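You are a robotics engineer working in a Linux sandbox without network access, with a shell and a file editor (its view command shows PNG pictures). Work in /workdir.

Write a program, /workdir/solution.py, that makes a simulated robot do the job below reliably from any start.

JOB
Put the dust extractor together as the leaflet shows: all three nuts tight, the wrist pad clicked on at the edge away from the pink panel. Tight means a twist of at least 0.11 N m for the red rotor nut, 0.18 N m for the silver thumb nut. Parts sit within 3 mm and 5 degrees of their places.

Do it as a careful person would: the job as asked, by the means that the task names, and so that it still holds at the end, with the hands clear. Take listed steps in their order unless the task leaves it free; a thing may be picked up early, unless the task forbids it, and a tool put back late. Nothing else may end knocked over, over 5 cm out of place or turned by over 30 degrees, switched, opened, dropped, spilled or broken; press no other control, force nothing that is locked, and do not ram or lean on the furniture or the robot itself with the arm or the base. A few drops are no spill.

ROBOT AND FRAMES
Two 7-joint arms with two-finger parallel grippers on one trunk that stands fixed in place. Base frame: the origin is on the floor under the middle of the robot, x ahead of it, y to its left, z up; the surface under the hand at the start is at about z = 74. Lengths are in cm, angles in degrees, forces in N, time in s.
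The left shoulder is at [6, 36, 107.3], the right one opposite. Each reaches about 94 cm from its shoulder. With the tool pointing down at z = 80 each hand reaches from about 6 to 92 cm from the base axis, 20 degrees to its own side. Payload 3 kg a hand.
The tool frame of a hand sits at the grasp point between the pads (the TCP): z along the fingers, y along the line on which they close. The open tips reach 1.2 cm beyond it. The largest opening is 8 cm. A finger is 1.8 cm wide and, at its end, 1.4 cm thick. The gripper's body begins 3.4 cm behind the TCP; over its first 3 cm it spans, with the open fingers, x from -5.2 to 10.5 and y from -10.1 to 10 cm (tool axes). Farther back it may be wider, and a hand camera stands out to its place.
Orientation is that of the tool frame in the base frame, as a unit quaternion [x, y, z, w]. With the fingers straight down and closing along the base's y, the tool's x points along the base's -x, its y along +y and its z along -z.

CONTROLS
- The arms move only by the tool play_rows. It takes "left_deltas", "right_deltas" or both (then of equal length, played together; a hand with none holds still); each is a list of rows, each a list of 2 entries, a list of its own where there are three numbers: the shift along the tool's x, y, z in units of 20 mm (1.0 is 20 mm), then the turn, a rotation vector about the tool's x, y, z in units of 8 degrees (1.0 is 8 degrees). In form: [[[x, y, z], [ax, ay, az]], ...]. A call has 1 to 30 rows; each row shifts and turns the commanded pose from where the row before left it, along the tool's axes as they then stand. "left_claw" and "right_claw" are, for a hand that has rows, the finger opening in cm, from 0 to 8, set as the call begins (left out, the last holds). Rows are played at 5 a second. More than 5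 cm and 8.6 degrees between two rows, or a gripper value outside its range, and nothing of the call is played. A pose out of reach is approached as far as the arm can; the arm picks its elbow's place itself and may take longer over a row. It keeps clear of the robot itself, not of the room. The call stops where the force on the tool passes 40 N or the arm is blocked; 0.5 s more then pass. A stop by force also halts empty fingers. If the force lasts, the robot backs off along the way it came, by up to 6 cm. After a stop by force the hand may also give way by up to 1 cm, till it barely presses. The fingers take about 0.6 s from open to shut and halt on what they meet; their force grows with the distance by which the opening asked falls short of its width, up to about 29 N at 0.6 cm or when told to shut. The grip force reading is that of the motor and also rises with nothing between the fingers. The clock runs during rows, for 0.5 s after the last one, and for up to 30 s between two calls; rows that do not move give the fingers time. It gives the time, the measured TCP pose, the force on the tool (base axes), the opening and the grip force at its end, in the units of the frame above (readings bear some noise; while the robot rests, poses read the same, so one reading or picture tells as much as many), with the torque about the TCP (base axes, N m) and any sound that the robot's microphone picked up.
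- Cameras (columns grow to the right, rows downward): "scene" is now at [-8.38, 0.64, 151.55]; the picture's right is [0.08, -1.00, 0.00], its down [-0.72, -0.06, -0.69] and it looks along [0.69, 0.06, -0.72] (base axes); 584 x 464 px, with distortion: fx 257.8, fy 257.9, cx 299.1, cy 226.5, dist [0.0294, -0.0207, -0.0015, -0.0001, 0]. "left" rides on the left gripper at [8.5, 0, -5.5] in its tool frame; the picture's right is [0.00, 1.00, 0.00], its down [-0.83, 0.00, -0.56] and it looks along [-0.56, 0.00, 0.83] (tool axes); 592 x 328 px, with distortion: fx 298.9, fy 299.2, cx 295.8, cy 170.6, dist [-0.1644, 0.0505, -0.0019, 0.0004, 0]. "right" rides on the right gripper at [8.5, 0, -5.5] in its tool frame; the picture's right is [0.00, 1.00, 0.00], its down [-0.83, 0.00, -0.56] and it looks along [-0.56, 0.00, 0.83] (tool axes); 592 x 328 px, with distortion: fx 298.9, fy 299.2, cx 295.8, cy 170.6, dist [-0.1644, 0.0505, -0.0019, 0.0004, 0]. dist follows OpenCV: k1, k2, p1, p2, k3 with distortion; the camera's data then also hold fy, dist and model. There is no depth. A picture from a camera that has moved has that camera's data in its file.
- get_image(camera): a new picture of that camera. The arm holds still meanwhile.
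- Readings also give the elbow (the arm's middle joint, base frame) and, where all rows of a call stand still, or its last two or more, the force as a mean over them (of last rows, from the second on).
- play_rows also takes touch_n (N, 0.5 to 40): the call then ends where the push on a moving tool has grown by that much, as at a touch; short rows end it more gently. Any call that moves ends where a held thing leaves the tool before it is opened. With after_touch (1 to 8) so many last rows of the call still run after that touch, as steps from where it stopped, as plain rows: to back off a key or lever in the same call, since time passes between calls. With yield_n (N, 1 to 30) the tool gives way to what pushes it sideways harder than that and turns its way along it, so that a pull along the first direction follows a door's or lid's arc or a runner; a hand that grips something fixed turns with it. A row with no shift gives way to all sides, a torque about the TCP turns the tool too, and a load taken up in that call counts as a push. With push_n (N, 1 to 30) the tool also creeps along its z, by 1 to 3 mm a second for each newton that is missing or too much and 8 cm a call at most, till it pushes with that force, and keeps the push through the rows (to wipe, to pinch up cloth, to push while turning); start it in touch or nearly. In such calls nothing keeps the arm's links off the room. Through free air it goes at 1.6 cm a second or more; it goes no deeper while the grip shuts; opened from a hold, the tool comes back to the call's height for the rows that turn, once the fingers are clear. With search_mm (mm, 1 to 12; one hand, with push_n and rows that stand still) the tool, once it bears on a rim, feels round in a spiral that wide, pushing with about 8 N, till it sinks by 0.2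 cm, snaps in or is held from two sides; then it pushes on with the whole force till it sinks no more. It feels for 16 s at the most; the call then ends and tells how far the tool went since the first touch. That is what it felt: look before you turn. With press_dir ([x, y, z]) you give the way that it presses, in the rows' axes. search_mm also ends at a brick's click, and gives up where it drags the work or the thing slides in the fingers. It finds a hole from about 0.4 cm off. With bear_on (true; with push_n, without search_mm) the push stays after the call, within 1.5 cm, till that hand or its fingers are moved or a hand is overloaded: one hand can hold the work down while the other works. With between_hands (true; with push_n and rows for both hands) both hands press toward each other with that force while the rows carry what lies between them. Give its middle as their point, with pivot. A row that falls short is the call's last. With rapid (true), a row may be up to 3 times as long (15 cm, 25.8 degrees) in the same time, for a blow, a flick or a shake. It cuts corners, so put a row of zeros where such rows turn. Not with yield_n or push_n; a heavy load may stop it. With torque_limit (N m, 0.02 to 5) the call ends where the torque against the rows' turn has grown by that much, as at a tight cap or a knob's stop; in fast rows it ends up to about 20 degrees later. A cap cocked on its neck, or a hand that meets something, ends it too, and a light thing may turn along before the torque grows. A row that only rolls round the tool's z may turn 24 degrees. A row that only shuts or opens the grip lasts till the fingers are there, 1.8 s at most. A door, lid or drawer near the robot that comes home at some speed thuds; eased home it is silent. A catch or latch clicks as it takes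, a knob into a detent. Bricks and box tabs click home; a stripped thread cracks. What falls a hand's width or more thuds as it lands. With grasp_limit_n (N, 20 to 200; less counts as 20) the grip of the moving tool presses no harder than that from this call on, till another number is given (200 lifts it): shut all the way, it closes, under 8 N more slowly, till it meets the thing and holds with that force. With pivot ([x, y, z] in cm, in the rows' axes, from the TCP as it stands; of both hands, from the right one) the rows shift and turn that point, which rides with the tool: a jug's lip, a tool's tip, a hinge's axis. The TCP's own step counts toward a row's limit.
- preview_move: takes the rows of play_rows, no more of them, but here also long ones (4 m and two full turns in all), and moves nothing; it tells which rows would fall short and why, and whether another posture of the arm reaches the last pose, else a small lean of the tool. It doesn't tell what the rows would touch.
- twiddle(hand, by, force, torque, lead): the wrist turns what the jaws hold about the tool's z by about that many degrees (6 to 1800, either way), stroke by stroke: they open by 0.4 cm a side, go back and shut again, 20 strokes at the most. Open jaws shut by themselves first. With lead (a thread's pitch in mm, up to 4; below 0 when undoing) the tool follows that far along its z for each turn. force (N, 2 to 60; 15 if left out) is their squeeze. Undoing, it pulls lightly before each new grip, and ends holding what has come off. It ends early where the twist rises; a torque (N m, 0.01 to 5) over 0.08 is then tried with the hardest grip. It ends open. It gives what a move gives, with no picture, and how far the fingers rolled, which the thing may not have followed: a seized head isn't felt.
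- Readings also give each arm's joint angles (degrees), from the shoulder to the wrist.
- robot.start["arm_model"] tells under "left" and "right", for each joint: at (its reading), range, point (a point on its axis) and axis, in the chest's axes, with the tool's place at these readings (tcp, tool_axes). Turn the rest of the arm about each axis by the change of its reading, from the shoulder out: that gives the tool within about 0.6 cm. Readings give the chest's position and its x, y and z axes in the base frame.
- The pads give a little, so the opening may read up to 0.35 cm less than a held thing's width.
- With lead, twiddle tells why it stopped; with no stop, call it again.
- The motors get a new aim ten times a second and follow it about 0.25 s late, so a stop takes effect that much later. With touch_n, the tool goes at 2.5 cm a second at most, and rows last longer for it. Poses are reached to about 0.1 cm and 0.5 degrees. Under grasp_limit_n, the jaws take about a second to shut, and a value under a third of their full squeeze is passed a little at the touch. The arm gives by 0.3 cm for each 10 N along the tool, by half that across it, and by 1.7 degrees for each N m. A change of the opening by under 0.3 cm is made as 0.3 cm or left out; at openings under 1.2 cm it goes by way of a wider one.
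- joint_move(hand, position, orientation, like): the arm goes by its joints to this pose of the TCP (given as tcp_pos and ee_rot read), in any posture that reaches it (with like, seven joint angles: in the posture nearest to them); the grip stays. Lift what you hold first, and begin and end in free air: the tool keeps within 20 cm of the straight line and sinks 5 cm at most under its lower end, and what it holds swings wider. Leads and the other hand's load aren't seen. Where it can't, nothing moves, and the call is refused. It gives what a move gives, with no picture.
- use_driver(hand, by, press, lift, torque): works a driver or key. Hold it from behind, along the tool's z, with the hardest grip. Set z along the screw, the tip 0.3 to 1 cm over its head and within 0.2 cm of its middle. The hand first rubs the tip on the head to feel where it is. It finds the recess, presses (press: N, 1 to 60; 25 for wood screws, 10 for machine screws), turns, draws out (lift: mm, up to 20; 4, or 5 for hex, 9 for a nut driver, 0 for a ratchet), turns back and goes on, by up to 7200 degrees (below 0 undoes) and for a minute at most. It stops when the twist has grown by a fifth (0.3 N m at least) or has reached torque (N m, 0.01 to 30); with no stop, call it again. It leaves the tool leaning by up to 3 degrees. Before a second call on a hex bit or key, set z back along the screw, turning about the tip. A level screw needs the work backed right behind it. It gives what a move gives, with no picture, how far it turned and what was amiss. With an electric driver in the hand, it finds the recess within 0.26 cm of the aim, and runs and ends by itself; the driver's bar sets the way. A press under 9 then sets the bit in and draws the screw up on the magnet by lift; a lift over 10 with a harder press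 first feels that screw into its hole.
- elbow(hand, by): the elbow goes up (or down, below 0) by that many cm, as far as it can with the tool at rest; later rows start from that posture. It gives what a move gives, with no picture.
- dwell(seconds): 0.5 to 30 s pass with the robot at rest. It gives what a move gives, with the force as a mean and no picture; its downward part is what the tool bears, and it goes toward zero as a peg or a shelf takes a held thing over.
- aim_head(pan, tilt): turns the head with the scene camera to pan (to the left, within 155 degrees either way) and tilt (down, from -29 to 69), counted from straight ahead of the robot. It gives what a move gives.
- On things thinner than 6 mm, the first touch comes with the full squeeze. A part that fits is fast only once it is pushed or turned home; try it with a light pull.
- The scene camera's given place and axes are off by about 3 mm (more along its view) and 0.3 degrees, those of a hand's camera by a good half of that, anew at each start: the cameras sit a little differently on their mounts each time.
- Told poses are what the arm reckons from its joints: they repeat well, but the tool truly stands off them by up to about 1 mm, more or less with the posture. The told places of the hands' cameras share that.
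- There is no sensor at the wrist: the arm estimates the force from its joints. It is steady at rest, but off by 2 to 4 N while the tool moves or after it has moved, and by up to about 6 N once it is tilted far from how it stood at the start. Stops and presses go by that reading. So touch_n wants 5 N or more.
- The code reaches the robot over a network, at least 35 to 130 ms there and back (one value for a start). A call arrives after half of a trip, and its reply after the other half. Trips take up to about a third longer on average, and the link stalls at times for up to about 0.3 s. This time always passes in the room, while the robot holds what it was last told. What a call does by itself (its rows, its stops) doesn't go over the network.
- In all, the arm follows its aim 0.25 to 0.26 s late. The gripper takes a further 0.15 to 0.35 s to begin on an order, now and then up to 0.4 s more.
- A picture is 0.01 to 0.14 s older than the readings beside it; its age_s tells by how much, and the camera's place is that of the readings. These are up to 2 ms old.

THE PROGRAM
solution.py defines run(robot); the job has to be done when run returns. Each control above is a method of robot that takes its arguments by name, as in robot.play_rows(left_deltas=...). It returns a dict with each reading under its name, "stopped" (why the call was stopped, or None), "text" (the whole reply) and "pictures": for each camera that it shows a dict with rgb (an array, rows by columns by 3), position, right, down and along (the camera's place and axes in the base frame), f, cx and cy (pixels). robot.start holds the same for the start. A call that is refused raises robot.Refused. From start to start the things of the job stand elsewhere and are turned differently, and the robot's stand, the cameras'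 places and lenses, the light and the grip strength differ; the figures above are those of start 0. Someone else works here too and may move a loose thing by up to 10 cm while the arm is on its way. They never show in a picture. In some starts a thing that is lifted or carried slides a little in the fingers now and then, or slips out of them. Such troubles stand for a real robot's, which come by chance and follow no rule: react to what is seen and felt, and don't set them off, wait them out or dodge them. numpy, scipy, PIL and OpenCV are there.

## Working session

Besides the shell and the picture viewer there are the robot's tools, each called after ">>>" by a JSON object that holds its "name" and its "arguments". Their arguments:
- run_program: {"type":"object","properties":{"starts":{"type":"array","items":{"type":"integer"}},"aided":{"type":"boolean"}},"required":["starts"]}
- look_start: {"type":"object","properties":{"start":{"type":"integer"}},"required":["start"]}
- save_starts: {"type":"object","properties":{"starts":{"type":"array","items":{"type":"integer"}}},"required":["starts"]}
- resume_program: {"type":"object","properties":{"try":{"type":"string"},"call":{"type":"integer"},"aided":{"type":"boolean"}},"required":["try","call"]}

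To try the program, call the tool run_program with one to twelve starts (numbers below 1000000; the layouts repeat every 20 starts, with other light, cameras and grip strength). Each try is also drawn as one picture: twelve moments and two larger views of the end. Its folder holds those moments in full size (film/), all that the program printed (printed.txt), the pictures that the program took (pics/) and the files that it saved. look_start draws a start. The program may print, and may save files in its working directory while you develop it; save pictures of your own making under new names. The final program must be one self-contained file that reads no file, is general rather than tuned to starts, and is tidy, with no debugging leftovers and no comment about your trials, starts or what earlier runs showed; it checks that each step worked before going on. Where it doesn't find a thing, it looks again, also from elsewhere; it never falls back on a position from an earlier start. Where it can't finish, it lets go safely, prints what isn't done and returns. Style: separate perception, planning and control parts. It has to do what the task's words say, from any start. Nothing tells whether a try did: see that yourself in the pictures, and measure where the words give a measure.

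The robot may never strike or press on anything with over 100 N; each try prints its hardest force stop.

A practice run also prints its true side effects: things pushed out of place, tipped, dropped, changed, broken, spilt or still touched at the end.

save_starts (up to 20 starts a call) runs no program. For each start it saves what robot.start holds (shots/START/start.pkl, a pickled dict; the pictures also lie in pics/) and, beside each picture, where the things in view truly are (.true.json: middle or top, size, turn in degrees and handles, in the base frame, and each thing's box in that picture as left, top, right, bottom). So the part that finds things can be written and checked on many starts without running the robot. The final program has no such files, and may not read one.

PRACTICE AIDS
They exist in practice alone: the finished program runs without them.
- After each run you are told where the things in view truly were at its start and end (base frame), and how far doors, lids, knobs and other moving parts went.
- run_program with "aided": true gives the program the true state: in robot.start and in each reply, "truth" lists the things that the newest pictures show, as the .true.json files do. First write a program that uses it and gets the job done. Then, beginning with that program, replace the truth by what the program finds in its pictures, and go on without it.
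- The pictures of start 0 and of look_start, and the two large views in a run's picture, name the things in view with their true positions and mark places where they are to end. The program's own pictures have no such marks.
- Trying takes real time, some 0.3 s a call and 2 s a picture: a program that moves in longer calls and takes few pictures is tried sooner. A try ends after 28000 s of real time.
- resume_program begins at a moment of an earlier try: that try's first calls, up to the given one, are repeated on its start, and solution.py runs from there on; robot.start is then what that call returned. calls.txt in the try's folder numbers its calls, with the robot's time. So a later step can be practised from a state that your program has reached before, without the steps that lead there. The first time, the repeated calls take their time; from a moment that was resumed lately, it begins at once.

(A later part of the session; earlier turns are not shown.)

```bash
cd /workdir && ls && wc -l src/*.py && cat mk && cat src/c_view.py
```

```text
L
L2
Q
R
S
cases.pkl
data
dev.py
devtail.py
ed.py
geo.py
h1.py
lib0.py
mk
mont.py
mounts.pkl
o1.txt
o2.txt
old
pics
runs
shots
shp.py
slips.py
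solution.py
src
start0
t1.py
t10.py
t11.py
t12.py
t13.py
t14.py
t15.py
t16.py
t17.py
t18.py
t19.py
t2.py
t20.py
t21.py
t22.py
t23.py
t24.py
t25.py
t3.py
t4.py
t5.py
t6.py
t7.py
t8.py
t9.py
tab.py
v
x1.py
x2.py
x3.py
x4.py
x5.py
   83 src/a_geometry.py
  246 src/b_models.py
  162 src/c_view.py
  248 src/d_search.py
  133 src/e_scene.py
  428 src/f_plan.py
  601 src/g_control.py
 1901 total
#!/bin/bash
cd /workdir; cat src/[a-g]_*.py > solution.py; [ "$1" = final ] || cat devtail.py >> solution.py; [ -f "$1" ] && cat $1 >> solution.py; python3 -m pyflakes solution.py 2>/dev/null; python3 -c "import solution"

# ----------------------------------------------------------------------------
# Perception
# ----------------------------------------------------------------------------

TABLE, BOARD_TOP = 74.0, 74.8
WORKSPACE = np.array([[22.0, -62.0], [95.0, 62.0]])
FINGER_TIP = [(x, y, z) for x in (-1.05, 1.05) for y in (-0.12, 1.6) for z in (-1.0, 1.3)]
FINGER_ROOT = [(x, y, z) for x in (-1.3, 1.3) for y, z in ((-0.1, -0.6), (1.7, 0.0), (0.2, -4.0), (3.0, -4.0))]


class View:
    """One picture, with its camera's place and the pixels that the hand hides."""

    def __init__(self, picture, tool, opening, mount):
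        self.image = cv2.GaussianBlur(picture["rgb"].astype(np.float32), (0, 0), 0.6)
        self.focal = np.array([picture["f"], picture["fy"]])
        self.centre = np.array([picture["cx"], picture["cy"]])
        self.distortion = picture["dist"]
        axes = np.stack([picture[name] for name in ("right", "down", "along")], 1)
        self.told = Pose(picture["position"], Rotation.from_matrix(axes).as_matrix())
        self.camera = self.told @ mount
        self.tool = tool
        red, green, blue = np.log(self.image + 8).transpose(2, 0, 1)
        lightness = (red + green + blue) / 3 - np.log(np.percentile(self.image.mean(2), 60) + 8)
        self.colour = np.float32(np.stack([lightness, red - green, blue - green], -1))
        self.fields = {}
        self.free = np.zeros(self.image.shape[:2], np.uint8)
        self.free[3:-3, 3:-3] = 1
        for side in (-1, 1):
            for piece in (FINGER_TIP, FINGER_ROOT):
                self.hide(tool.apply((np.array(piece) + [0, opening / 2, 0]) * [1, side, 1]))

    def project(self, points):
        """The pixels at which these points show."""
        local = (points - self.camera.p) @ self.camera.R
        depth = np.maximum(local[..., 2], 0.1)
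        x, y = local[..., 0] / depth, local[..., 1] / depth
        k1, k2, p1, p2, k3 = self.distortion
        r2 = np.minimum(x * x + y * y, 3.0)
        gain = 1 + r2 * (k1 + r2 * (k2 + r2 * k3))
        bent = [x * gain + 2 * p1 * x * y + p2 * (r2 + 2 * x * x), y * gain + p1 * (r2 + 2 * y * y) + 2 * p2 * x * y]
        return np.stack(bent, -1) * self.focal + self.centre

    def hide(self, points):
        """Marks what lies behind the hull of these points as not seen."""
        pixels = np.clip(self.project(points), -5000, 5000).astype(np.int32)
        cv2.fillConvexPoly(self.free, cv2.convexHull(pixels), 0)
        self.fields = {}

    def sample(self, image, pixels):
        pixels = np.clip(pixels, -1000, 2000).astype(np.float32)
        return cv2.remap(image, pixels, None, cv2.INTER_LINEAR, borderMode=cv2.BORDER_REPLICATE)

    def in_picture(self, pixels):
        return np.all((pixels > 0) & (pixels < self.free.shape[::-1]), -1)

    def sees(self, pixels):
        height, width = self.free.shape
        column, row = (np.clip(pixels[..., i], 0, size - 1).astype(int) for i, size in enumerate((width, height)))
        return self.free[row, column] > 0

    def shows(self, part):
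        """The share of a part's outline that is in view."""
        return self.sees(self.project(part.hull())).mean()

    def scale_at(self, point):
        """Pixels to the cm."""
        return self.focal[0] / np.linalg.norm(self.camera.p - point)

    def colours(self, points):
        """The colours at those of the points that show."""
        pixels = self.project(points)
        return self.sample(self.colour, pixels[None])[0][self.sees(pixels)]

    def likeness(self, kind):
        """Two pictures: how well each pixel has the kind's colour (0 to 1), and its tint."""
        if kind not in self.fields:
            low, high = np.float32(kind.colour).T
            off = np.maximum(np.maximum(low - self.colour, self.colour - high), 0).sum(-1)
            self.fields[kind] = np.exp(-(off / 0.2) ** 2), np.log(self.image + 8) @ np.float32(kind.tint)
        return self.fields[kind]

    def edge_field(self, blur):
        """The direction of the picture's edges, as the cosine and sine of twice their angle, blurred."""
        blur = max(1, round(2 * blur)) / 2
        if blur not in self.fields:
            gy, gx = np.gradient(self.image, axis=(0, 1))
            xx, yy, xy = (gx * gx).sum(2), (gy * gy).sum(2), (gx * gy).sum(2)
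            doubled = np.stack([xx - yy, 2 * xy], -1) * (self.free / (xx + yy + 8.0 ** 2))[..., None]
            self.fields[blur] = cv2.GaussianBlur(doubled.astype(np.float32), (0, 0), blur)
        return self.fields[blur]

    def trace(self, edges):
        """The edge points that should show, with their pixels and unit normals in the picture."""
        edges = edges.where(edges.shown_to(self.camera.p))
        pixels = self.project(edges.point)
        run = self.project(edges.point + 0.01 * edges.along) - pixels
        keep = self.sees(pixels)
        return edges.point[keep], pixels[keep], unit(run[keep])[:, ::-1] * [1, -1]

    def nearest_edges(self, pixels, normals, reach):
        """For each pixel: how far along its normal the picture has an edge, and how clear that is (0 to 1)."""
        steps = np.arange(-reach - 1.0, reach + 1.01, 0.5)
        line = pixels[:, None] + steps[:, None] * normals[:, None]
        beside = (normals[:, ::-1] * [1, -1])[:, None]
        left, centre, right = (self.sample(self.image, line + k * beside) for k in (-1.2, 0, 1.2))
        colours = (left + centre + right) / 3
        slope = np.linalg.norm(colours[:, 2:] - colours[:, :-2], axis=2)
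        sideways = np.linalg.norm(left - right, axis=2)[:, 2:-2] / 2.4
        before, middle, after = slope[:, :-2], slope[:, 1:-1], slope[:, 2:]
        peak = (middle >= before) & (middle > after)
        merit = peak * np.sqrt(middle) * np.exp(-0.5 * (steps[2:-2] / (0.7 * reach)) ** 2)
        pick = np.arange(len(pixels)), merit.argmax(1)
        before, middle, after = before[pick], middle[pick], after[pick]
        offset = steps[2:-2][pick[1]] + 0.25 * (after - before) / np.maximum(2 * middle - before - after, 1e-6)
        found = peak[pick]
        return np.where(found, offset, 0.0), found * middle ** 2 / (middle ** 2 + (3 * sideways[pick]) ** 2 + 4.0 ** 2)


def edge_equations(view, edges, origin, reach):
    """Pixel offsets to the picture's edges, their clearness and their slopes for the body's and the camera's motion."""
    points, pixels, normals = view.trace(edges)
    if len(points) == 0:
        return np.zeros(0), np.zeros(0), np.zeros((0, 12))
    offset, clear = view.nearest_edges(pixels, normals, reach)
    push = np.stack([((view.project(points + 0.01 * axis) - pixels) * normals).sum(1) * 100 for axis in np.eye(3)], 1)
    body = [push, np.radians(np.cross(points - origin, push))]
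    camera = [-push @ view.camera.R, -np.radians(np.cross(points - view.camera.p, push)) @ view.camera.R]
    return offset, clear, np.hstack(body + camera)


def fit(edges, start, views, slack, reaches=(5, 3, 2, 2), axes=np.eye(3), mount_slack=None):
    """Moves a model from a starting pose onto the pictures' edges.

    slack says how far it is expected to be off: three shifts and three turns, along the given axes.
    With mount_slack the camera's seat on the hand is fitted as well and the views are corrected.
    """
    slack = np.r_[slack, mount_slack or np.full(6, 1e-5)]
    change, pose = np.zeros(12), start
    cameras = [view.camera for view in views]
    for reach in reaches:
        placed = edges.placed(pose)
        offset, clear, slopes = map(np.concatenate, zip(*(edge_equations(v, placed, pose.p, reach) for v in views)))
        slopes[:, :3], slopes[:, 3:6] = slopes[:, :3] @ axes, slopes[:, 3:6] @ axes
        step = np.zeros(12)
        for tolerance in np.array([1.0, 0.5, 0.3, 0.25]) * reach:
            weight = clear / (1 + ((offset - slopes @ step) / tolerance) ** 2)
            normal = slopes.T @ (slopes * weight[:, None]) + np.diag(slack ** -2)
            step = np.linalg.solve(normal, slopes.T @ (weight * offset) - change / slack ** 2)
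        change += step
        pose = Pose(start.p + axes @ change[:3], rotation(axes @ change[3:6]) @ start.R)
        for view, camera in zip(views, cameras):
            view.camera = camera @ Pose(change[6:9], rotation(change[9:]))
    return pose


def support(edges, pose, view, least=0.0):
    """The share of the model's edges in view that a picture confirms; less if under the least share is in view."""
    placed = edges.placed(pose)
    offset, clear, _ = edge_equations(view, placed, pose.p, 3)
    return float(clear @ np.exp(-0.5 * offset ** 2) / max(len(offset), least * placed.shown_to(view.camera.p).sum(), 1))
```

```bash
cd /workdir && cat src/a_*.py src/b_*.py
```

```text
"""Assembles the dust extractor with two arms and their hand cameras.

The file has five parts: geometry, the parts' models, perception, planning and
control. Lengths are in cm, angles in degrees, forces in N and twists in N m.
"""
import functools
import itertools
import re
from dataclasses import dataclass, replace

import cv2
import numpy as np
from scipy import ndimage
from scipy.spatial.transform import Rotation


# ----------------------------------------------------------------------------
# Geometry
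# ----------------------------------------------------------------------------

def rotation(vector):
    """Rotation matrix of a rotation vector in degrees."""
    return cv2.Rodrigues(np.radians(np.asarray(vector, float)))[0]


def rotation_vector(matrix):
    return Rotation.from_matrix(matrix).as_rotvec(degrees=True)


def nearest_angle(angle, reference=0.0, period=360.0):
    """The angle, give or take whole periods, that lies nearest the reference."""
    return reference + (angle - reference + period / 2) % period - period / 2


def unit(vectors):
    return vectors / np.maximum(np.linalg.norm(vectors, axis=-1, keepdims=True), 1e-9)


def beyond(vector, length):
    """What is left of a vector when that length is taken off it."""
    return unit(vector) * max(np.linalg.norm(vector) - length, 0)


class Pose:
    """A rigid placement: position p and rotation matrix R."""

    def __init__(self, p=(0, 0, 0), R=np.eye(3)):
        self.p = np.array(p, float)
        self.R = np.array(R, float)

    @staticmethod
    def level(p, yaw=0.0):
        return Pose(p, rotation([0, 0, yaw]))

    def __matmul__(self, other):
        return Pose(self.apply(other.p), self.R @ other.R)

    def apply(self, points):
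        return np.asarray(points, float) @ self.R.T + self.p

    def inverse(self):
        return Pose(-self.R.T @ self.p, self.R.T)

    def shifted(self, by):
        return Pose(self.p + by, self.R)

    def raised(self, by):
        return self.shifted([0, 0, by])

    def gap(self, other):
        """Distance to another pose, seen from above."""
        return np.linalg.norm((self.p - other.p)[:2])

    @property
    def yaw(self):
        return np.degrees(np.arctan2(self.R[1, 0] - self.R[0, 1], self.R[0, 0] + self.R[1, 1]))

    @property
    def tilt(self):
        return np.degrees(np.arccos(np.clip(self.R[2, 2], -1, 1)))


HALF_TURN = Pose.level((0, 0, 0), 180)

# ----------------------------------------------------------------------------
# Models of the parts. A part's origin is the middle of its underside.
# ----------------------------------------------------------------------------

@dataclass
class Edges:
    """Points on a body's edges, each with its direction and its two faces' normals."""
    point: np.ndarray
    along: np.ndarray
    face1: np.ndarray
    face2: np.ndarray
    smooth: np.ndarray

    def __add__(self, other):
        return Edges(*(np.concatenate(pair) for pair in zip(vars(self).values(), vars(other).values())))

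    def where(self, keep):
        return Edges(*(values[keep] for values in vars(self).values()))

    def placed(self, pose):
        directions = (values @ pose.R.T for values in (self.along, self.face1, self.face2))
        return Edges(pose.apply(self.point), *directions, self.smooth)

    def at(self, x=0.0, y=0.0, z=0.0):
        return self.placed(Pose((x, y, z)))

    def paired(self, x, y=0.0):
        return self.at(x, y) + self.at(-x, y)

    def thinned(self, count):
        return self.where(slice(None, None, len(self.point) // count + 1))

    def shown_to(self, eyes):
        """A sharp edge shows if one of its faces does; a smooth one only as an outline."""
        first, second = (eyes @ face.T > (face * self.point).sum(1) for face in (self.face1, self.face2))
        return np.where(self.smooth, first != second, first | second)


def outline(hx, hy, corner, step):
    """Points and outward normals along a rectangle with round corners."""
    points, normals = [], []
    arc = max(4, round(corner * np.pi / 2 / step)) if corner > 0.1 else 0
    for side in range(4):
        turn = rotation([0, 0, 90 * side])
        out, half = ((hx, hy), (hy, hx))[side % 2]
        margin = half - (corner or 0.25)
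        count = round(2 * margin / step)
        local = [([out, margin * ((2 * i + 1) / count - 1), 0], [1, 0, 0]) for i in range(count)]
        for angle in (np.arange(arc) + 0.5) * np.pi / 2 / max(arc, 1):
            normal = np.array([np.cos(angle), np.sin(angle), 0])
            local.append((corner * normal + [out - corner, half - corner, 0], normal))
        points += [turn @ p for p, _ in local]
        normals += [turn @ n for _, n in local]
    return np.array(points), np.array(normals)


TOP, SIDE, FOOT, POCKET, BELOW = (0, 90), (0, 0), (0, -90), (90, 90), (-90, -90)
UP = np.array([0.0, 0.0, 1.0])


def ring(hx, hy, corner, z, slopes=TOP, smooth=False, step=0.5):
    """A level edge, with the body on its left. The slopes are the elevations of its faces' normals."""
    points, out = outline(hx, hy, corner, step)
    faces = [out * np.cos(a) + UP * np.sin(a) for a in np.radians(slopes)]
    along = np.cross(UP, -out if slopes in (POCKET, BELOW) else out)
    return Edges(points + UP * z, along, *faces, np.full(len(points), smooth))


def circle(radius, z, slopes=TOP, step=0.3):
    return ring(radius, radius, radius, z, slopes, step=step)


def cylinder(radius, heights):
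    """The upright outline of a cylinder, whichever side it is seen from."""
    angles, z = (a.ravel() for a in np.meshgrid(np.arange(0, 360, 10), heights))
    out, before, after = (np.stack([np.cos(a), np.sin(a), 0 * a], 1)
                          for a in np.radians([angles, angles - 5, angles + 5]))
    return Edges(out * radius + np.outer(z, UP), np.tile(UP, (len(z), 1)), before, after, np.ones(len(z), bool))


def curve(points):
    """A free edge through these points."""
    points = np.asarray(points, float)
    up = np.tile(UP, (len(points) - 1, 1))
    return Edges((points[1:] + points[:-1]) / 2, unit(np.diff(points, axis=0)), up, up, np.zeros(len(up), bool))


def polar(radius, degrees, z):
    radius, angle, z = np.broadcast_arrays(radius, np.radians(degrees), z)
    return np.stack([radius * np.cos(angle), radius * np.sin(angle), z], -1).reshape(-1, 3)


def rotor_blades():
    """The edges of the rotor's seven swept blades."""
    out = np.linspace(0.25, 1, 7)
    radius, sweep = 1.7 + 3.9 * out, -11.9 + 13.8 * out
    across = np.linspace(0, 1, 8)
    blade = (curve(polar(radius, sweep, 0.12))
             + curve(polar(5.6, sweep[-1] + 34.8 * across, 0.13 + 0.88 * across))
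             + curve(polar(radius, sweep + 35, 0.93 + 0.08 * out)[::-1]))
    return sum((blade.placed(Pose.level((0, 0, 0), 360 / 7 * k)) for k in range(1, 7)), blade)


def bore(height, step):
    return circle(0.31, height, POCKET, step) + circle(0.31, 0, BELOW, step)


def nut_edges(radius, low, high, top):
    rim = circle(radius, high, step=0.25) + circle(radius - 0.02, low, FOOT, step=0.25)
    return rim + cylinder(radius, np.linspace(low + 0.15, high - 0.15, 3)) + bore(top, 0.3) + circle(0.8, 0, BELOW)


def cartridge_edges():
    windows = ring(1.11, 5.81, 0, 1.26, POCKET, step=0.4).paired(1.41)
    behind_tab = (abs(windows.point[:, 0]) < 1) & (abs(windows.point[:, 1]) < 3)
    return ring(2.79, 6.09, 0, 1.26, step=0.4) + windows.where(~behind_tab)


def grille_edges():
    slots = ring(5.99, 4.7, 0, 0.28, POCKET).at(0, -1.3)
    holes, knob = circle(0.33, 0.28, POCKET).paired(STUD_X), circle(0.87, 1.52).at(0, -0.5)
    return ring(9, 7, 0.85, 0.28) + slots.where(abs(slots.along[:, 1]) > 0.9) + holes + knob


def pad_edges():
    """The pad's base with its two peg holes, and the outlines of its rounded cushion."""
    edges = ring(5.45, 1.5, 0, 0, FOOT, step=0.3) + ring(5.45, 1.5, 0, 0.85, SIDE, step=0.6)
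    edges += circle(0.24, 0, BELOW, 0.1).paired(PEG_X)
    for slope in range(-30, 90, 10):
        inset, z = 0.9 * (1 - np.cos(np.radians(slope))), 1.4 + 0.9 * np.sin(np.radians(slope))
        edges += ring(5.51 - inset, 1.61 - inset, max(0.74 - inset, 0.11), z, (slope - 5, slope + 5), True, 0.3)
    return edges


@dataclass(eq=False)
class Kind:
    """What a kind of part looks like and how it is held."""
    name: str
    size: tuple            # half length, half width and height
    period: float          # the turn after which its edges look the same; 0 if it is round
    edges: Edges           # all edges worth fitting
    contour: Edges         # the edges across which its tint falls off
    tint: tuple            # weights of log red, green and blue that set it off from its surroundings
    spots: list            # points that have its colour
    colour: tuple          # the ranges of lightness, red over green and blue over green at these points
    grip: tuple            # where the TCP holds it
    headings: tuple        # the hand's headings on it, give or take half a turn; none if any will do
    width: float           # the opening that reads when it is held
    opening: float         # the opening with which the fingers come and go

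    @property
    def radius(self):
        return self.size[0] if self.size[0] == self.size[1] else np.hypot(*self.size[:2])


class Block:
    """A box, or a cylinder if it is as long as it is wide, of a half length, half width and height."""

    def __init__(self, size, pose):
        self.size, self.pose = size, pose
        self.corner = size[0] if size[0] == size[1] else 0.7

    @property
    def centre(self):
        return self.pose.apply(UP * self.size[2] / 2)

    def extent(self, directions):
        """How far it reaches from its middle along these directions of its own."""
        half = np.array([self.size[0] - self.corner, self.size[1] - self.corner, self.size[2] / 2])
        return abs(directions) @ half + self.corner * np.linalg.norm(directions[..., :2], axis=-1)

    def footprint(self):
        return self.pose.apply(outline(self.size[0] + 0.1, self.size[1] + 0.1, self.corner + 0.1, 1.0)[0])

    def hull(self):
        foot = self.footprint()
        return np.vstack([foot, foot + self.pose.R[:, 2] * self.size[2]])

    def aside(self, points):
        """How far these points lie outside its footprint; below zero inside."""
        out = abs(self.pose.inverse().apply(points)[..., :2]) - self.size[:2] + self.corner
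        return np.linalg.norm(np.maximum(out, 0), axis=-1) + np.minimum(out.max(-1), 0) - self.corner

    def distance(self, points, rise=1.0):
        """How clear of it these points are, beside it or above it; a height counts rise times."""
        return np.maximum(self.aside(points), rise * (self.pose.inverse().apply(points)[..., 2] - self.size[2]))


class Part(Block):
    """One part of a kind, at a pose."""

    def __init__(self, kind, pose):
        super().__init__(kind.size, pose)
        self.kind = kind

    def levelled(self):
        return Part(self.kind, Pose.level(self.centre - UP * self.size[2] / 2, self.pose.yaw))


def spots(xs, ys, z):
    return [(x * i, y * j, z) for x in xs for y in ys for i in (-1, 1) for j in (-1, 1)]


STUD_X, PEG_X = 7.6, 3.5
LIGHT, DARK, MAGENTA = (0, 0, 1), (-1, 0, 0.4), (1, -2, 1)
ANY, NEUTRAL = (-9, 9), ((-0.25, 0.3), (-0.3, 0.25))
HOUSING_TOP = ring(9, 7, 0.88, 4.53) + circle(6.05, 4.53, POCKET, 0.5)
HOUSING_SIDES = ring(9, 7, 0.88, 0.26, FOOT) + cylinder(0.3, np.arange(5.2, 9, 0.4)).paired(STUD_X)
BLADE_SPOTS = polar([3.2, 4.8], np.add.outer(np.arange(7) * 360 / 7, [11, 17]), 0.55)   # the flat hub can glare
FRAME_BAYS = ring(2.91, 6.2, 0, 2.75, POCKET).paired(3.31) + circle(0.35, 2.75, POCKET).paired(STUD_X)

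HOUSING = Kind(
    "housing", (9, 7, 9.3), 180, HOUSING_TOP + HOUSING_SIDES, HOUSING_TOP,
    LIGHT, spots((5.5, 7.5), (4, 6), 4.53), ((-0.2, 9), *NEUTRAL), (0, 0, 4.2), (), 0.55, 2.5)
ROTOR = Kind(
    "rotor", (5.6, 5.6, 1.9), 360 / 7, rotor_blades() + circle(1.7, 1.89) + circle(0.32, 1.89, POCKET), rotor_blades(),
    DARK, BLADE_SPOTS, ((-9, -0.45), ANY, ANY), (0, 0, 2.35), (), 3.3, 5.0)
RED_NUT = Kind(
    "red nut", (1.25, 1.25, 1.1), 0, nut_edges(1.245, 0.27, 1.03, 1.11), circle(1.245, 0.8),
    (1, -1, 0), spots((0.4, 0.7), (0.4, 0.7), 1.05), (ANY, (0.7, 9), (-0.2, 0.9)), (0, 0, 1.35), (), 2.38, 4.0)
SILVER_NUT = Kind(
    "silver nut", (1.3, 1.3, 1.3), 0, nut_edges(1.3, 0.44, 1.23, 1.31),
    circle(1.3, 1.23) + bore(1.3, 0.06),
    LIGHT, spots((0.4, 0.7), (0.4, 0.7), 1.25), ((-0.8, 9), *NEUTRAL), (0, 0, 1.45), (), 2.47, 4.0)
FRAME = Kind(
    "frame", (9, 7, 2.8), 180, ring(8.98, 6.98, 0.82, 2.75) + ring(8.98, 6.98, 0.82, 0, FOOT) + FRAME_BAYS,
    ring(9.2, 7.2, 0.9, 1.6),
    DARK, spots((7, 8.3), (2, 4, 6), 2.75), ((-9, -0.1), *NEUTRAL), (0, 0, 2.2), (90,), 0.77, 2.6)
CARTRIDGE = Kind(
    "cartridge", (2.8, 6.1, 2.4), 180, cartridge_edges() + ring(2.79, 6.09, 0, 0, FOOT, step=0.4), cartridge_edges(),
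    (-1, 0, 1), spots((0.1, 2.65), (4, 5), 1.26), (ANY, (-9, -0.15), (0.05, 9)), (0, 0, 2.65), (90,), 0.53, 2.0)
GRILLE = Kind(
    "grille", (9, 7, 1.6), 180, grille_edges(), ring(9, 7, 0.85, 0.28),
    MAGENTA, spots((7, 8.3), (2, 4, 6), 0.28), ((-0.35, 9), (0.08, 0.6), (-0.3, 0.15)),
    (0, -0.5, 1.65), (90, 65, 115), 1.71, 3.4)
PAD = Kind(
    "wrist pad", (5.5, 1.6, 2.3), 180, pad_edges(), ring(5.4, 1.55, 0.7, 1.6, step=0.3),
    MAGENTA, spots((1, 3, 4.7), (0.5,), 2.3), (ANY, (0.3, 1.2), (0.25, 1.2)), (0, 0, 1.5), (0,), 3.15, 4.7)

# The pad on its back shows its white base.
PAD_FLIP = Pose((0, 0, PAD.size[2]), rotation([180, 0, 0]))
UPTURNED_PAD = replace(PAD, edges=PAD.edges.placed(PAD_FLIP), contour=ring(5.45, 1.5, 0, 2.3, step=0.3), tint=LIGHT,
                       colour=((0, 9), *NEUTRAL))
# How parts are held that have toppled, so that their usual grip is out of reach.
TOPPLED_HOLDS = {PAD: replace(PAD, width=2.2), CARTRIDGE: replace(CARTRIDGE, grip=(0, 0, 1.8), width=5.52, opening=7.0)}
```

```bash
cd /workdir && cat src/d_*.py src/e_*.py
```

```text
FAINT, LIKELY, SURE = 0.3, 0.45, 0.62   # merits of a sighting


def grid(*spans):
    """All combinations of evenly spaced values; each span is (half range, count)."""
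    values = [np.linspace(-half, half, count) if count > 1 else [0.0] for half, count in spans]
    return np.stack(np.meshgrid(*values), -1).reshape(-1, len(spans))


def scan(edges, start, views, shifts, turns, blur, pivot=(0, 0, 0)):
    """Tries all these shifts and turns about a pivot in the body. Returns each turn's best pose, best first."""
    fields = [view.edge_field(blur * view.scale_at(start.p)) for view in views]
    ranked = []
    for turn in turns:
        R = rotation(turn) @ start.R
        pose = Pose(start.apply(pivot) - R @ pivot, R)
        placed = edges.placed(pose)
        total, count = np.zeros(len(shifts)), 10
        for view, edge_field in zip(views, fields):
            points, _, normals = view.trace(placed)
            if len(points):
                every = len(points) // 90 + 1
                nx, ny = normals[::every].T
                sampled = view.sample(edge_field, view.project(points[::every] + shifts[:, None]))
                total += every * (sampled[..., 0] @ (nx * nx - ny * ny) + sampled[..., 1] @ (2 * nx * ny))
                count += len(points)
        ranked.append((total.max() / count, pose.shifted(shifts[total.argmax()])))
    return [pose for _, pose in sorted(ranked, key=lambda entry: -entry[0])]


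def colour_match(kind, pose, view):
    """The share of the kind's spots in view that have its colour."""
    if kind is PAD and pose.tilt > 135:
        kind, pose = UPTURNED_PAD, pose @ PAD_FLIP
    pixels = view.project(pose.apply(kind.spots))
    matches = view.sample(view.likeness(kind)[0], pixels[None])[0][view.sees(pixels)]
    telling = 0.85 if kind is UPTURNED_PAD else 1.0   # many things are white
    return telling * min(1.0, matches.sum() / max(0.8 * len(matches), 1))


def bore_match(nut, view):
    """How clearly the end of a nut that faces the camera shows a dark bore, from 0 to 1."""
    facing = unit(view.camera.p - nut.centre) @ nut.pose.R[:, 2]
    end = UP * nut.size[2] * (facing > 0)
    middle, around = (view.colours(nut.pose.apply(circle(radius, 0).point + end))[:, 0] for radius in (0.11, 0.62))
    if abs(facing) < 0.25 or min(len(middle), len(around)) < 10:
        return 0.0
    return np.clip((np.percentile(around, 10) - middle.mean()) / 0.25, 0, 1)


def agreement(part, view, least=0.0):
    """How well one picture bears a part out, from 0 to 1."""
    return support(part.kind.edges, part.pose, view, least) * colour_match(part.kind, part.pose, view)


def merit(part, views):
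    """How sure it is that a part lies as given, from 0 to 1. In one view of three or more it may be covered."""
    views = [view for view in views if view.shows(part) > 0.3]
    best = sorted(agreement(part, view, 0.5) for view in views)[len(views) > 2:]
    bored = max([0] + [bore_match(part, view) for view in views]) if part.kind is SILVER_NUT else 1
    return sum(best) / max(len(best), 1.5) * bored


def distinct(sightings):
    """The sightings, as merit and part, best first and without repeats of one part."""
    kept = []
    for sighting in sorted(sightings, key=lambda entry: -entry[0]):
        if all(other.aside(sighting[1].centre) > 0.3 for _, other in kept):
            kept.append(sighting)
    return kept


def candidates(kind, view, area, floor):
    """Rough level poses at which the picture has the kind's contour, found in a top view of it."""
    cell = np.clip(kind.size[1] / 12, 0.1, 0.3)
    margin = int(kind.radius / cell) + 2
    x, y = np.meshgrid(*(np.arange(a - margin * cell, b + margin * cell, cell) for a, b in zip(*area)), indexing="ij")
    pixels = view.project(np.stack([x, y, np.full_like(x, floor + kind.contour.point[:, 2].mean())], -1))
    blur = 0.4 * cell * view.focal[0] / max(view.camera.p[2] - floor, 10)
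    slope = np.stack(np.gradient(view.sample(cv2.GaussianBlur(view.likeness(kind)[1], (0, 0), blur), pixels)), -1)
    slope *= view.sees(pixels)[..., None] / np.sqrt((slope ** 2).sum(-1, keepdims=True) + 0.04 ** 2)
    slope = cv2.GaussianBlur(slope.astype(np.float32), (0, 0), 0.8)

    yaws = np.arange(0, kind.period, 40 / kind.radius) if kind.period else np.zeros(1)
    scores = []
    for yaw in yaws:
        contour = kind.contour.placed(Pose.level((0, 0, 0), yaw))
        template = np.zeros((2 * margin + 1, 2 * margin + 1, 2), np.float32)
        rows, columns = (np.round(contour.point[:, :2] / cell).astype(int) + margin).T
        np.add.at(template, (rows, columns), np.cross(UP, contour.along)[:, :2] / len(rows))
        scores.append(cv2.matchTemplate(slope, template, cv2.TM_CCORR))
    best, turn = np.max(scores, 0), np.argmax(scores, 0)
    peaks = np.argwhere((best == ndimage.maximum_filter(best, int(kind.size[1] / cell) | 1)) & (best > 0.12))
    peaks = sorted(map(tuple, peaks), key=lambda peak: -best[peak])[:3 if kind.period else 10]
    return [Pose.level([*(area[0] + np.array(peak) * cell), floor], yaws[turn[peak]]) for peak in peaks]


NUT_LEANS = [(0, 0, 0)] + [lean * np.array([np.cos(a), np.sin(a), 0])
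                           for lean, count in ((22, 8), (44, 14)) for a in np.arange(count) * 2 * np.pi / count]


def settle(kind, rough, views, depth):
    """Turns a rough pose from the first view, which may be too high by depth, into a fitted part, with its merit."""
    shown = views[:1] + [view for view in views[1:] if view.shows(Part(kind, rough)) > 0.6]
    towards = views[0].camera.p - rough.p
    if kind.period:
        yaws = grid((0, 1), (0, 1), (25 / kind.radius, 5))
        rough = scan(kind.edges, rough, views[:1], grid((0.75, 7), (0.75, 7), (0, 1)), yaws, 0.12)[0]
        shifts, turns, slack, tries = grid((0.2, 5), (0.2, 5), (0, 1)), yaws / 2, (0.5, 0.5, 0.4, 3, 3, 3), 1
    else:
        shifts, turns, slack, tries = grid((0.6, 9), (0.6, 9), (0, 1)), NUT_LEANS, (0.5, 0.5, 0.2, 10, 10, 0.01), 3
    shifts = np.vstack([shifts - drop * towards / towards[2] for drop in np.arange(0, depth + 0.01, 0.4)])
    starts = scan(kind.edges, rough, shown, shifts, turns, 0.06, UP * kind.size[2] / 2)[:tries]
    parts = [Part(kind, fit(kind.edges, start, shown, slack, (4, 3, 2, 2))) for start in starts]
    return max(((merit(part, views), part) for part in parts), key=lambda entry: entry[0])


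def find_level(kind, views, area, floor=BOARD_TOP, depth=BOARD_TOP - TABLE):
    """Parts that rest about level at a floor's height or up to depth lower, as merit and part, best first."""
    sightings = []
    for first in views:
        ordered = [first] + [view for view in views if view is not first]
        for rough in candidates(kind, first, area, floor):
            known = any(sure > SURE and part.pose.gap(rough) < 1 for sure, part in sightings)
            if not known and colour_match(kind, rough, first) > 0.02:
                sightings.append(settle(kind, rough, ordered, depth))
    return distinct(sightings)


def lookalikes(part):
    """The poses in which a part has much the same outline, the most upright first."""
    kind, R, middle, rolls = part.kind, part.pose.R, UP * part.size[2] / 2, [(0, 0, 0)]
    if kind is PAD:
        across = unit(np.cross(UP, R[:, 0]))
        R, rolls = np.c_[R[:, 0], across, np.cross(R[:, 0], across)], [(roll, 0, 0) for roll in (0, 180, 90, -90)]
    elif kind in (RED_NUT, SILVER_NUT, CARTRIDGE):
        middle, rolls = UP * 0.63 if kind is CARTRIDGE else middle, rolls + [(0, 180, 0)]
    turns = sorted((R @ rotation(roll) for roll in rolls), key=lambda turn: -turn[2, 2])
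    return [Pose(part.pose.apply(middle) - turn @ middle, turn) for turn in turns]


def rate(kind, turns, places, view, blur):
    """A rough merit of many poses at once, which forgives errors of about blur."""
    eyes = np.einsum("nij,ni->nj", turns, view.camera.p - places)
    colour, tint = view.likeness(kind)

    def pixels_of(points):
        return view.project((turns @ np.transpose(points)).transpose(0, 2, 1) + places[:, None])

    def mean(values, pixels, shown):
        seen = view.sees(pixels) & shown
        return (values * seen).sum(1) / (0.7 * seen.sum(1) + 0.3 * shown.sum(1) + 1)

    pixels = pixels_of(kind.spots)
    score = 0.5 * mean(view.sample(colour, pixels), pixels, np.ones(pixels.shape[:2], bool))
    contour = kind.contour.thinned(32)
    inner, outer = (pixels_of(contour.point + side * blur * np.cross(UP, contour.along)) for side in (1, -1))
    contrast = np.tanh((view.sample(tint, inner) - view.sample(tint, outer)) / 0.15)
    score += min(1, 2 * blur) * mean(contrast, outer, contour.shown_to(eyes))
    if blur < 0.13 * kind.size[1] + 0.1:
        edges = kind.edges.thinned(90)
        pixels = pixels_of(edges.point)
        x, y = unit(pixels_of(edges.point + 0.05 * edges.along) - pixels).transpose(2, 0, 1)
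        field = view.sample(view.edge_field(0.5 * blur * view.scale_at(places.mean(0))), pixels)
        score += 2 * mean(field[..., 0] * (y * y - x * x) - field[..., 1] * 2 * x * y, pixels, edges.shown_to(eyes))
    return score


class Search:
    """Finds a part in any attitude: many random guesses are rated, and the best are improved by ever finer kicks."""

    def __init__(self, kind, views, area, floors, barred):
        """floors holds the least and the greatest height of its foot; barred tells where its middle cannot be."""
        self.kind, self.views, self.area, self.floors, self.barred = kind, views, area, floors, barred
        self.middle = UP * kind.size[2] / 2
        self.random = np.random.default_rng(0)

    def depth(self, turns):
        """How far the lowest point lies under the middle."""
        return Block(self.kind.size, Pose()).extent(turns[:, 2])

    def guesses(self, count):
        """Random turns and middles, with level poses on the lowest floor the most common."""
        random, (low, high) = self.random, self.floors
        steepest = random.choice([0, 60, 180 if self.kind.size[1] < 3 else 30], count)
        angles = random.random((count, 3)) * np.c_[np.full(count, 360), steepest, np.full(count, 360)]
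        turns = Rotation.from_euler("ZYZ", angles, degrees=True).as_matrix()
        foot = low + random.random(count) * random.choice([min(high - low, 1), high - low], count)
        return turns, np.c_[random.uniform(*self.area, (count, 2)), foot + self.depth(turns)]

    def rate(self, turns, centres, blur):
        places, foot = centres - turns @ self.middle, centres[:, 2] - self.depth(turns)
        batches = [slice(start, start + 2000) for start in range(0, len(turns), 2000)]
        scores = sum(np.concatenate([rate(self.kind, turns[batch], places[batch], view, blur) for batch in batches])
                     for view in self.views)
        return scores - np.maximum(abs(foot - np.clip(foot, *self.floors)) - 0.3, 0) - 9 * self.barred(centres)

    def improve(self, turns, centres, blur, brood=24):
        """Kicks each pose in several random ways and keeps the best of its brood."""
        shape = len(turns), brood
        kicks = self.random.normal(0, blur, (*shape, 6)) * self.random.uniform(0.2, 1, (*shape, 1))
        kicks[:, 0] = 0
        centres = (centres[:, None] + kicks[..., :3]).reshape(-1, 3)
        swings = Rotation.from_rotvec(kicks[..., 3:].reshape(-1, 3) / (0.6 * self.kind.radius))
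        turns = swings.as_matrix() @ turns.repeat(brood, 0)
        scores = self.rate(turns, centres, blur).reshape(-1, brood)
        best = scores.argmax(1) + brood * np.arange(len(scores))
        return turns[best], centres[best], scores.max(1)

    def sightings(self):
        """The best poses found, as merit and part, best first."""
        blur = min(1.5, 0.35 * self.kind.size[1])
        turns, centres = self.guesses(int(np.clip(np.prod(self.area[1] - self.area[0]) * 120 / blur, 3e4, 4e5)))
        scores = self.rate(turns, centres, blur)
        for keep, blur in zip((600, 300, 150, 80, 40, 20), np.geomspace(blur, 0.1 + 0.008 * self.kind.size[1], 6)):
            order = np.argsort(-scores)[:10 * keep]
            _, group = np.unique(np.round(centres[order, :2] / self.kind.size[1]), return_inverse=True, axis=0)
            crowded = np.array([np.sum(group[:i] == group[i]) for i in range(len(order))]) >= keep / 6
            order = order[~crowded][:keep]
            turns, centres = turns[order], centres[order]
            for _ in range(3):
                turns, centres, scores = self.improve(turns, centres, blur)
        found = self.fitted(Pose(centre - turn @ self.middle, turn) for turn, centre in zip(turns, centres))
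        return distinct(found + self.fitted(pose for _, part in found[:3] for pose in lookalikes(part)))

    def fitted(self, starts):
        slack = (0.5, 0.5, 0.5, 5, 5, 5)
        parts = [Part(self.kind, fit(self.kind.edges, start, self.views, slack, (4, 3, 2, 2))) for start in starts]
        return distinct((merit(part, self.views), part) for part in parts)


def area_around(p, reach):
    """The least and the greatest x and y of a square on the table."""
    return np.clip(p[:2], *WORKSPACE) + np.array([[-reach], [reach]])


def find(kind, looks, floors=(TABLE, BOARD_TOP), barred=lambda centres: False):
    """Sightings of a part, as merit and part, best first. A look holds some views and the area to search in them."""
    sightings = [sighting for views, area in looks for sighting in find_level(kind, views, area)
                 if not barred(sighting[1].centre)]
    if floors[1] > BOARD_TOP + 1 or all(sure < SURE for sure, _ in sightings):
        sightings += [sighting for look in looks for sighting in Search(kind, *look, floors, barred).sightings()]
    if kind is PAD and all(sure < SURE for sure, _ in sightings):
        upturned = find(UPTURNED_PAD, looks, floors, barred)
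        sightings += [(sure, Part(PAD, part.pose @ PAD_FLIP)) for sure, part in upturned]
    return [(sure, part) for sure, part in distinct(sightings) if sure > FAINT and not barred(part.centre)]


STEEP = 8.0      # a nut that seems to lean less than this lies flat
TOPPLED = 60.0   # a part that leans more than this does not fall back on its underside


def find_extractor(cover, looks):
    """The housing's pose, found by the topmost large part on it; None if that is not seen."""
    sightings = distinct(sum((find_level(cover.kind, *look, TABLE + cover.seat[2], 0) for look in looks), []))
    if not sightings or sightings[0][0] < LIKELY:
        return None
    pose = sightings[0][1].pose
    return Pose.level([*pose.p[:2], TABLE], pose.yaw)


def find_loose(kinds, looks, likelihood):
    """The likeliest part for each of these kinds. Large ones come first and are then blanked out."""
    parts = []
    for kind in sorted(kinds, key=lambda kind: -kind.radius):
        sightings = distinct((sure * likelihood(part), part) for sure, part in find(kind, looks))
        if sightings and sightings[0][0] > 0:
            parts.append(sightings[0][1].levelled())
            for view in sum((views for views, _ in looks), []):
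                view.hide(parts[-1].hull())
    return parts


def find_boards(views, parts):
    """The two largest patches of wood, joined across the parts that lie on them."""
    x, y = np.meshgrid(*(np.arange(low, high, 0.5) for low, high in WORKSPACE.T), indexing="ij")
    cells = np.stack([x, y, np.full_like(x, BOARD_TOP)], -1)
    wood = np.zeros(x.shape, bool)
    for view in views:
        pixels = view.project(cells)
        warmth = -np.diff(np.log(view.image + 8), axis=2)
        warmth = view.sample(warmth - np.median(warmth, (0, 1)), pixels)
        wood |= view.in_picture(pixels) & np.all(warmth > (0.05, 0.16), -1)
    wood = ndimage.binary_opening(wood, iterations=2)
    laden = np.any([wood] + [part.aside(cells) < 0 for part in parts], 0)
    labels, _ = ndimage.label(ndimage.binary_dilation(laden, iterations=4))
    boards = []
    for label in np.argsort(np.bincount(labels[wood]))[::-1][:2]:
        patch = cells[wood & (labels == label)][:, :2].astype(np.float32)
        if len(patch) > 300:
            middle, (length, width), yaw = cv2.minAreaRect(patch)
            size = length / 2 + 0.25, width / 2 + 0.25, BOARD_TOP - TABLE
            boards.append(Block(size, Pose.level((*middle, TABLE), yaw)))
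    return boards


def track(edges, expected, view, slack, shifts, turns, axes=np.eye(3), pivot=(0, 0, 0)):
    """Fits a model that should be near a known pose. Returns the pose and the share of its edges that agree.

    It is taken to have shifted, or shifted and turned, only if that fits clearly better.
    """
    starts = [scan(edges, expected, [view], shifts @ axes.T, tried @ axes.T, 0.1, pivot)[0]
              for tried in (0 * turns[:1], turns)]
    poses = [fit(edges, start, [view], slack, (6, 4, 3, 2, 2), axes) for start in [expected] + starts]
    shares = np.array([support(edges, pose, view) for pose in poses])
    best = np.argmax(shares - [0, 0.06, 0.14])
    return poses[best], shares[best]


def track_level(kind, expected, view):
    """The same for a part that lies level at a known height."""
    return track(kind.edges, expected, view, (0.3, 0.3, 0.1, 0.1, 0.1, 1),
                 grid((0.9, 13), (0.9, 13), (0, 1)), grid((0, 1), (0, 1), (4.5, 7)))


def track_extractor(housing, cover, view):
    """The housing's pose, measured by the topmost large part on it; None if that is not seen."""
    pose, share = track_level(cover.kind, cover.place(housing), view)
    return Pose.level(pose.p - UP * cover.seat[2], pose.yaw) if share > 0.4 else None


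def track_held(kind, expected, view):
    """The same for a part between the fingers, which can slide along the pads and swing between them."""
    twist = (4, 3) if kind is GRILLE else (0, 1)
    return track(kind.edges, expected, view, (0.3, 0.1, 0.15, 0.5, 0.5 if kind is PAD else 2, 1),
                 grid((1, 11), (0, 1), (0.6, 7)), grid((0, 1), (18, 13), twist),
                 view.tool.R, expected.inverse().apply(view.tool.p))


def calibrate(kind, pose, views):
    """The camera's true seat on the hand, from views of one part all round; None if they disagree."""
    pose = fit(kind.edges, pose, views, (1, 1, 0.01, 0.01, 0.01, 3), (8, 5, 3, 2, 2), mount_slack=[0.2] * 6)
    if min(support(kind.edges, pose, view) for view in views) < 0.5:
        return None
    return views[0].told.inverse() @ views[0].camera


def shows_pink_panel(housing, view):
    """Whether the housing's wall on its -y side is the pink one."""
    colours = view.colours(housing.apply(grid((5, 11), (0, 1), (0.6, 3)) + [0, -7, 2.3]))
    return np.median(colours[:, 1] + colours[:, 2]) > 0.25


def with_pegs_ahead(grille, view):
    """The grille's pose, turned so that the plain edge with the pegs is on its +y side."""
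    across = grid((2.5, 60), (0, 1), (0, 1))
    bands = [view.colours(grille.apply(across + [0, y, 0.28]))[:, 0] for y in (-4.7, 4.7)]
    slotted, plain = (abs(np.diff(band)).mean() if len(band) > 20 else 0.08 for band in bands)
    return grille if slotted > plain else grille @ HALF_TURN


def refine(part, views):
    """A part's pose from several views. A part that is nearly level is taken to lie flat, on a floor if one is near."""
    kind = part.kind
    slack = (0.4, 0.4, 0.3, 0.5 if kind is PAD else 4, 4, 2)
    part = Part(kind, fit(kind.edges, part.pose, views, slack, (6, 4, 3, 2, 2), part.pose.R))
    if part.pose.tilt > (3 if kind.period else STEEP):
        return part.pose
    pose = part.levelled().pose
    drop = min((pose.p[2] - floor for floor in (TABLE, BOARD_TOP)), key=abs)
    pose = pose.raised(-drop if abs(drop) < 0.35 else 0)
    return fit(kind.edges, pose, views, (0.4, 0.4, 0.01, 0.01, 0.01, 2), (4, 3, 2, 2))


def attitude(part, views):
    """The pose of a part that was found, told apart from those that look like it."""
    poses = [refine(Part(part.kind, pose), views) for pose in lookalikes(part)]
    pose = max(poses, key=lambda pose: merit(Part(part.kind, pose), views) + 0.03 * pose.R[2, 2])
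    return with_pegs_ahead(pose, max(views, key=lambda view: view.shows(part))) if part.kind is GRILLE else pose


def judge_seat(kind, seat, view, play):
    """Whether a part is seen on its seat, or no more than play above it."""
    turns = np.arange(0, kind.period, 4) if kind is ROTOR else [0]
    shifts = grid((0.1, 3), (0.1, 3), (play / 2, 4)) + UP * play / 2
    start = scan(kind.edges, seat, [view], shifts, np.outer(turns, UP), 0.08)[0]
    pose = fit(kind.edges, start, [view], (0.1, 0.1, 0.3, 1, 1, 2), (6, 4, 3, 2, 2))
    sure = agreement(Part(kind, pose), view)
    return sure > 0.35 and pose.gap(seat) < 0.3 and -0.4 < pose.p[2] - seat.p[2] < play + 0.4 and pose.tilt < 4
```

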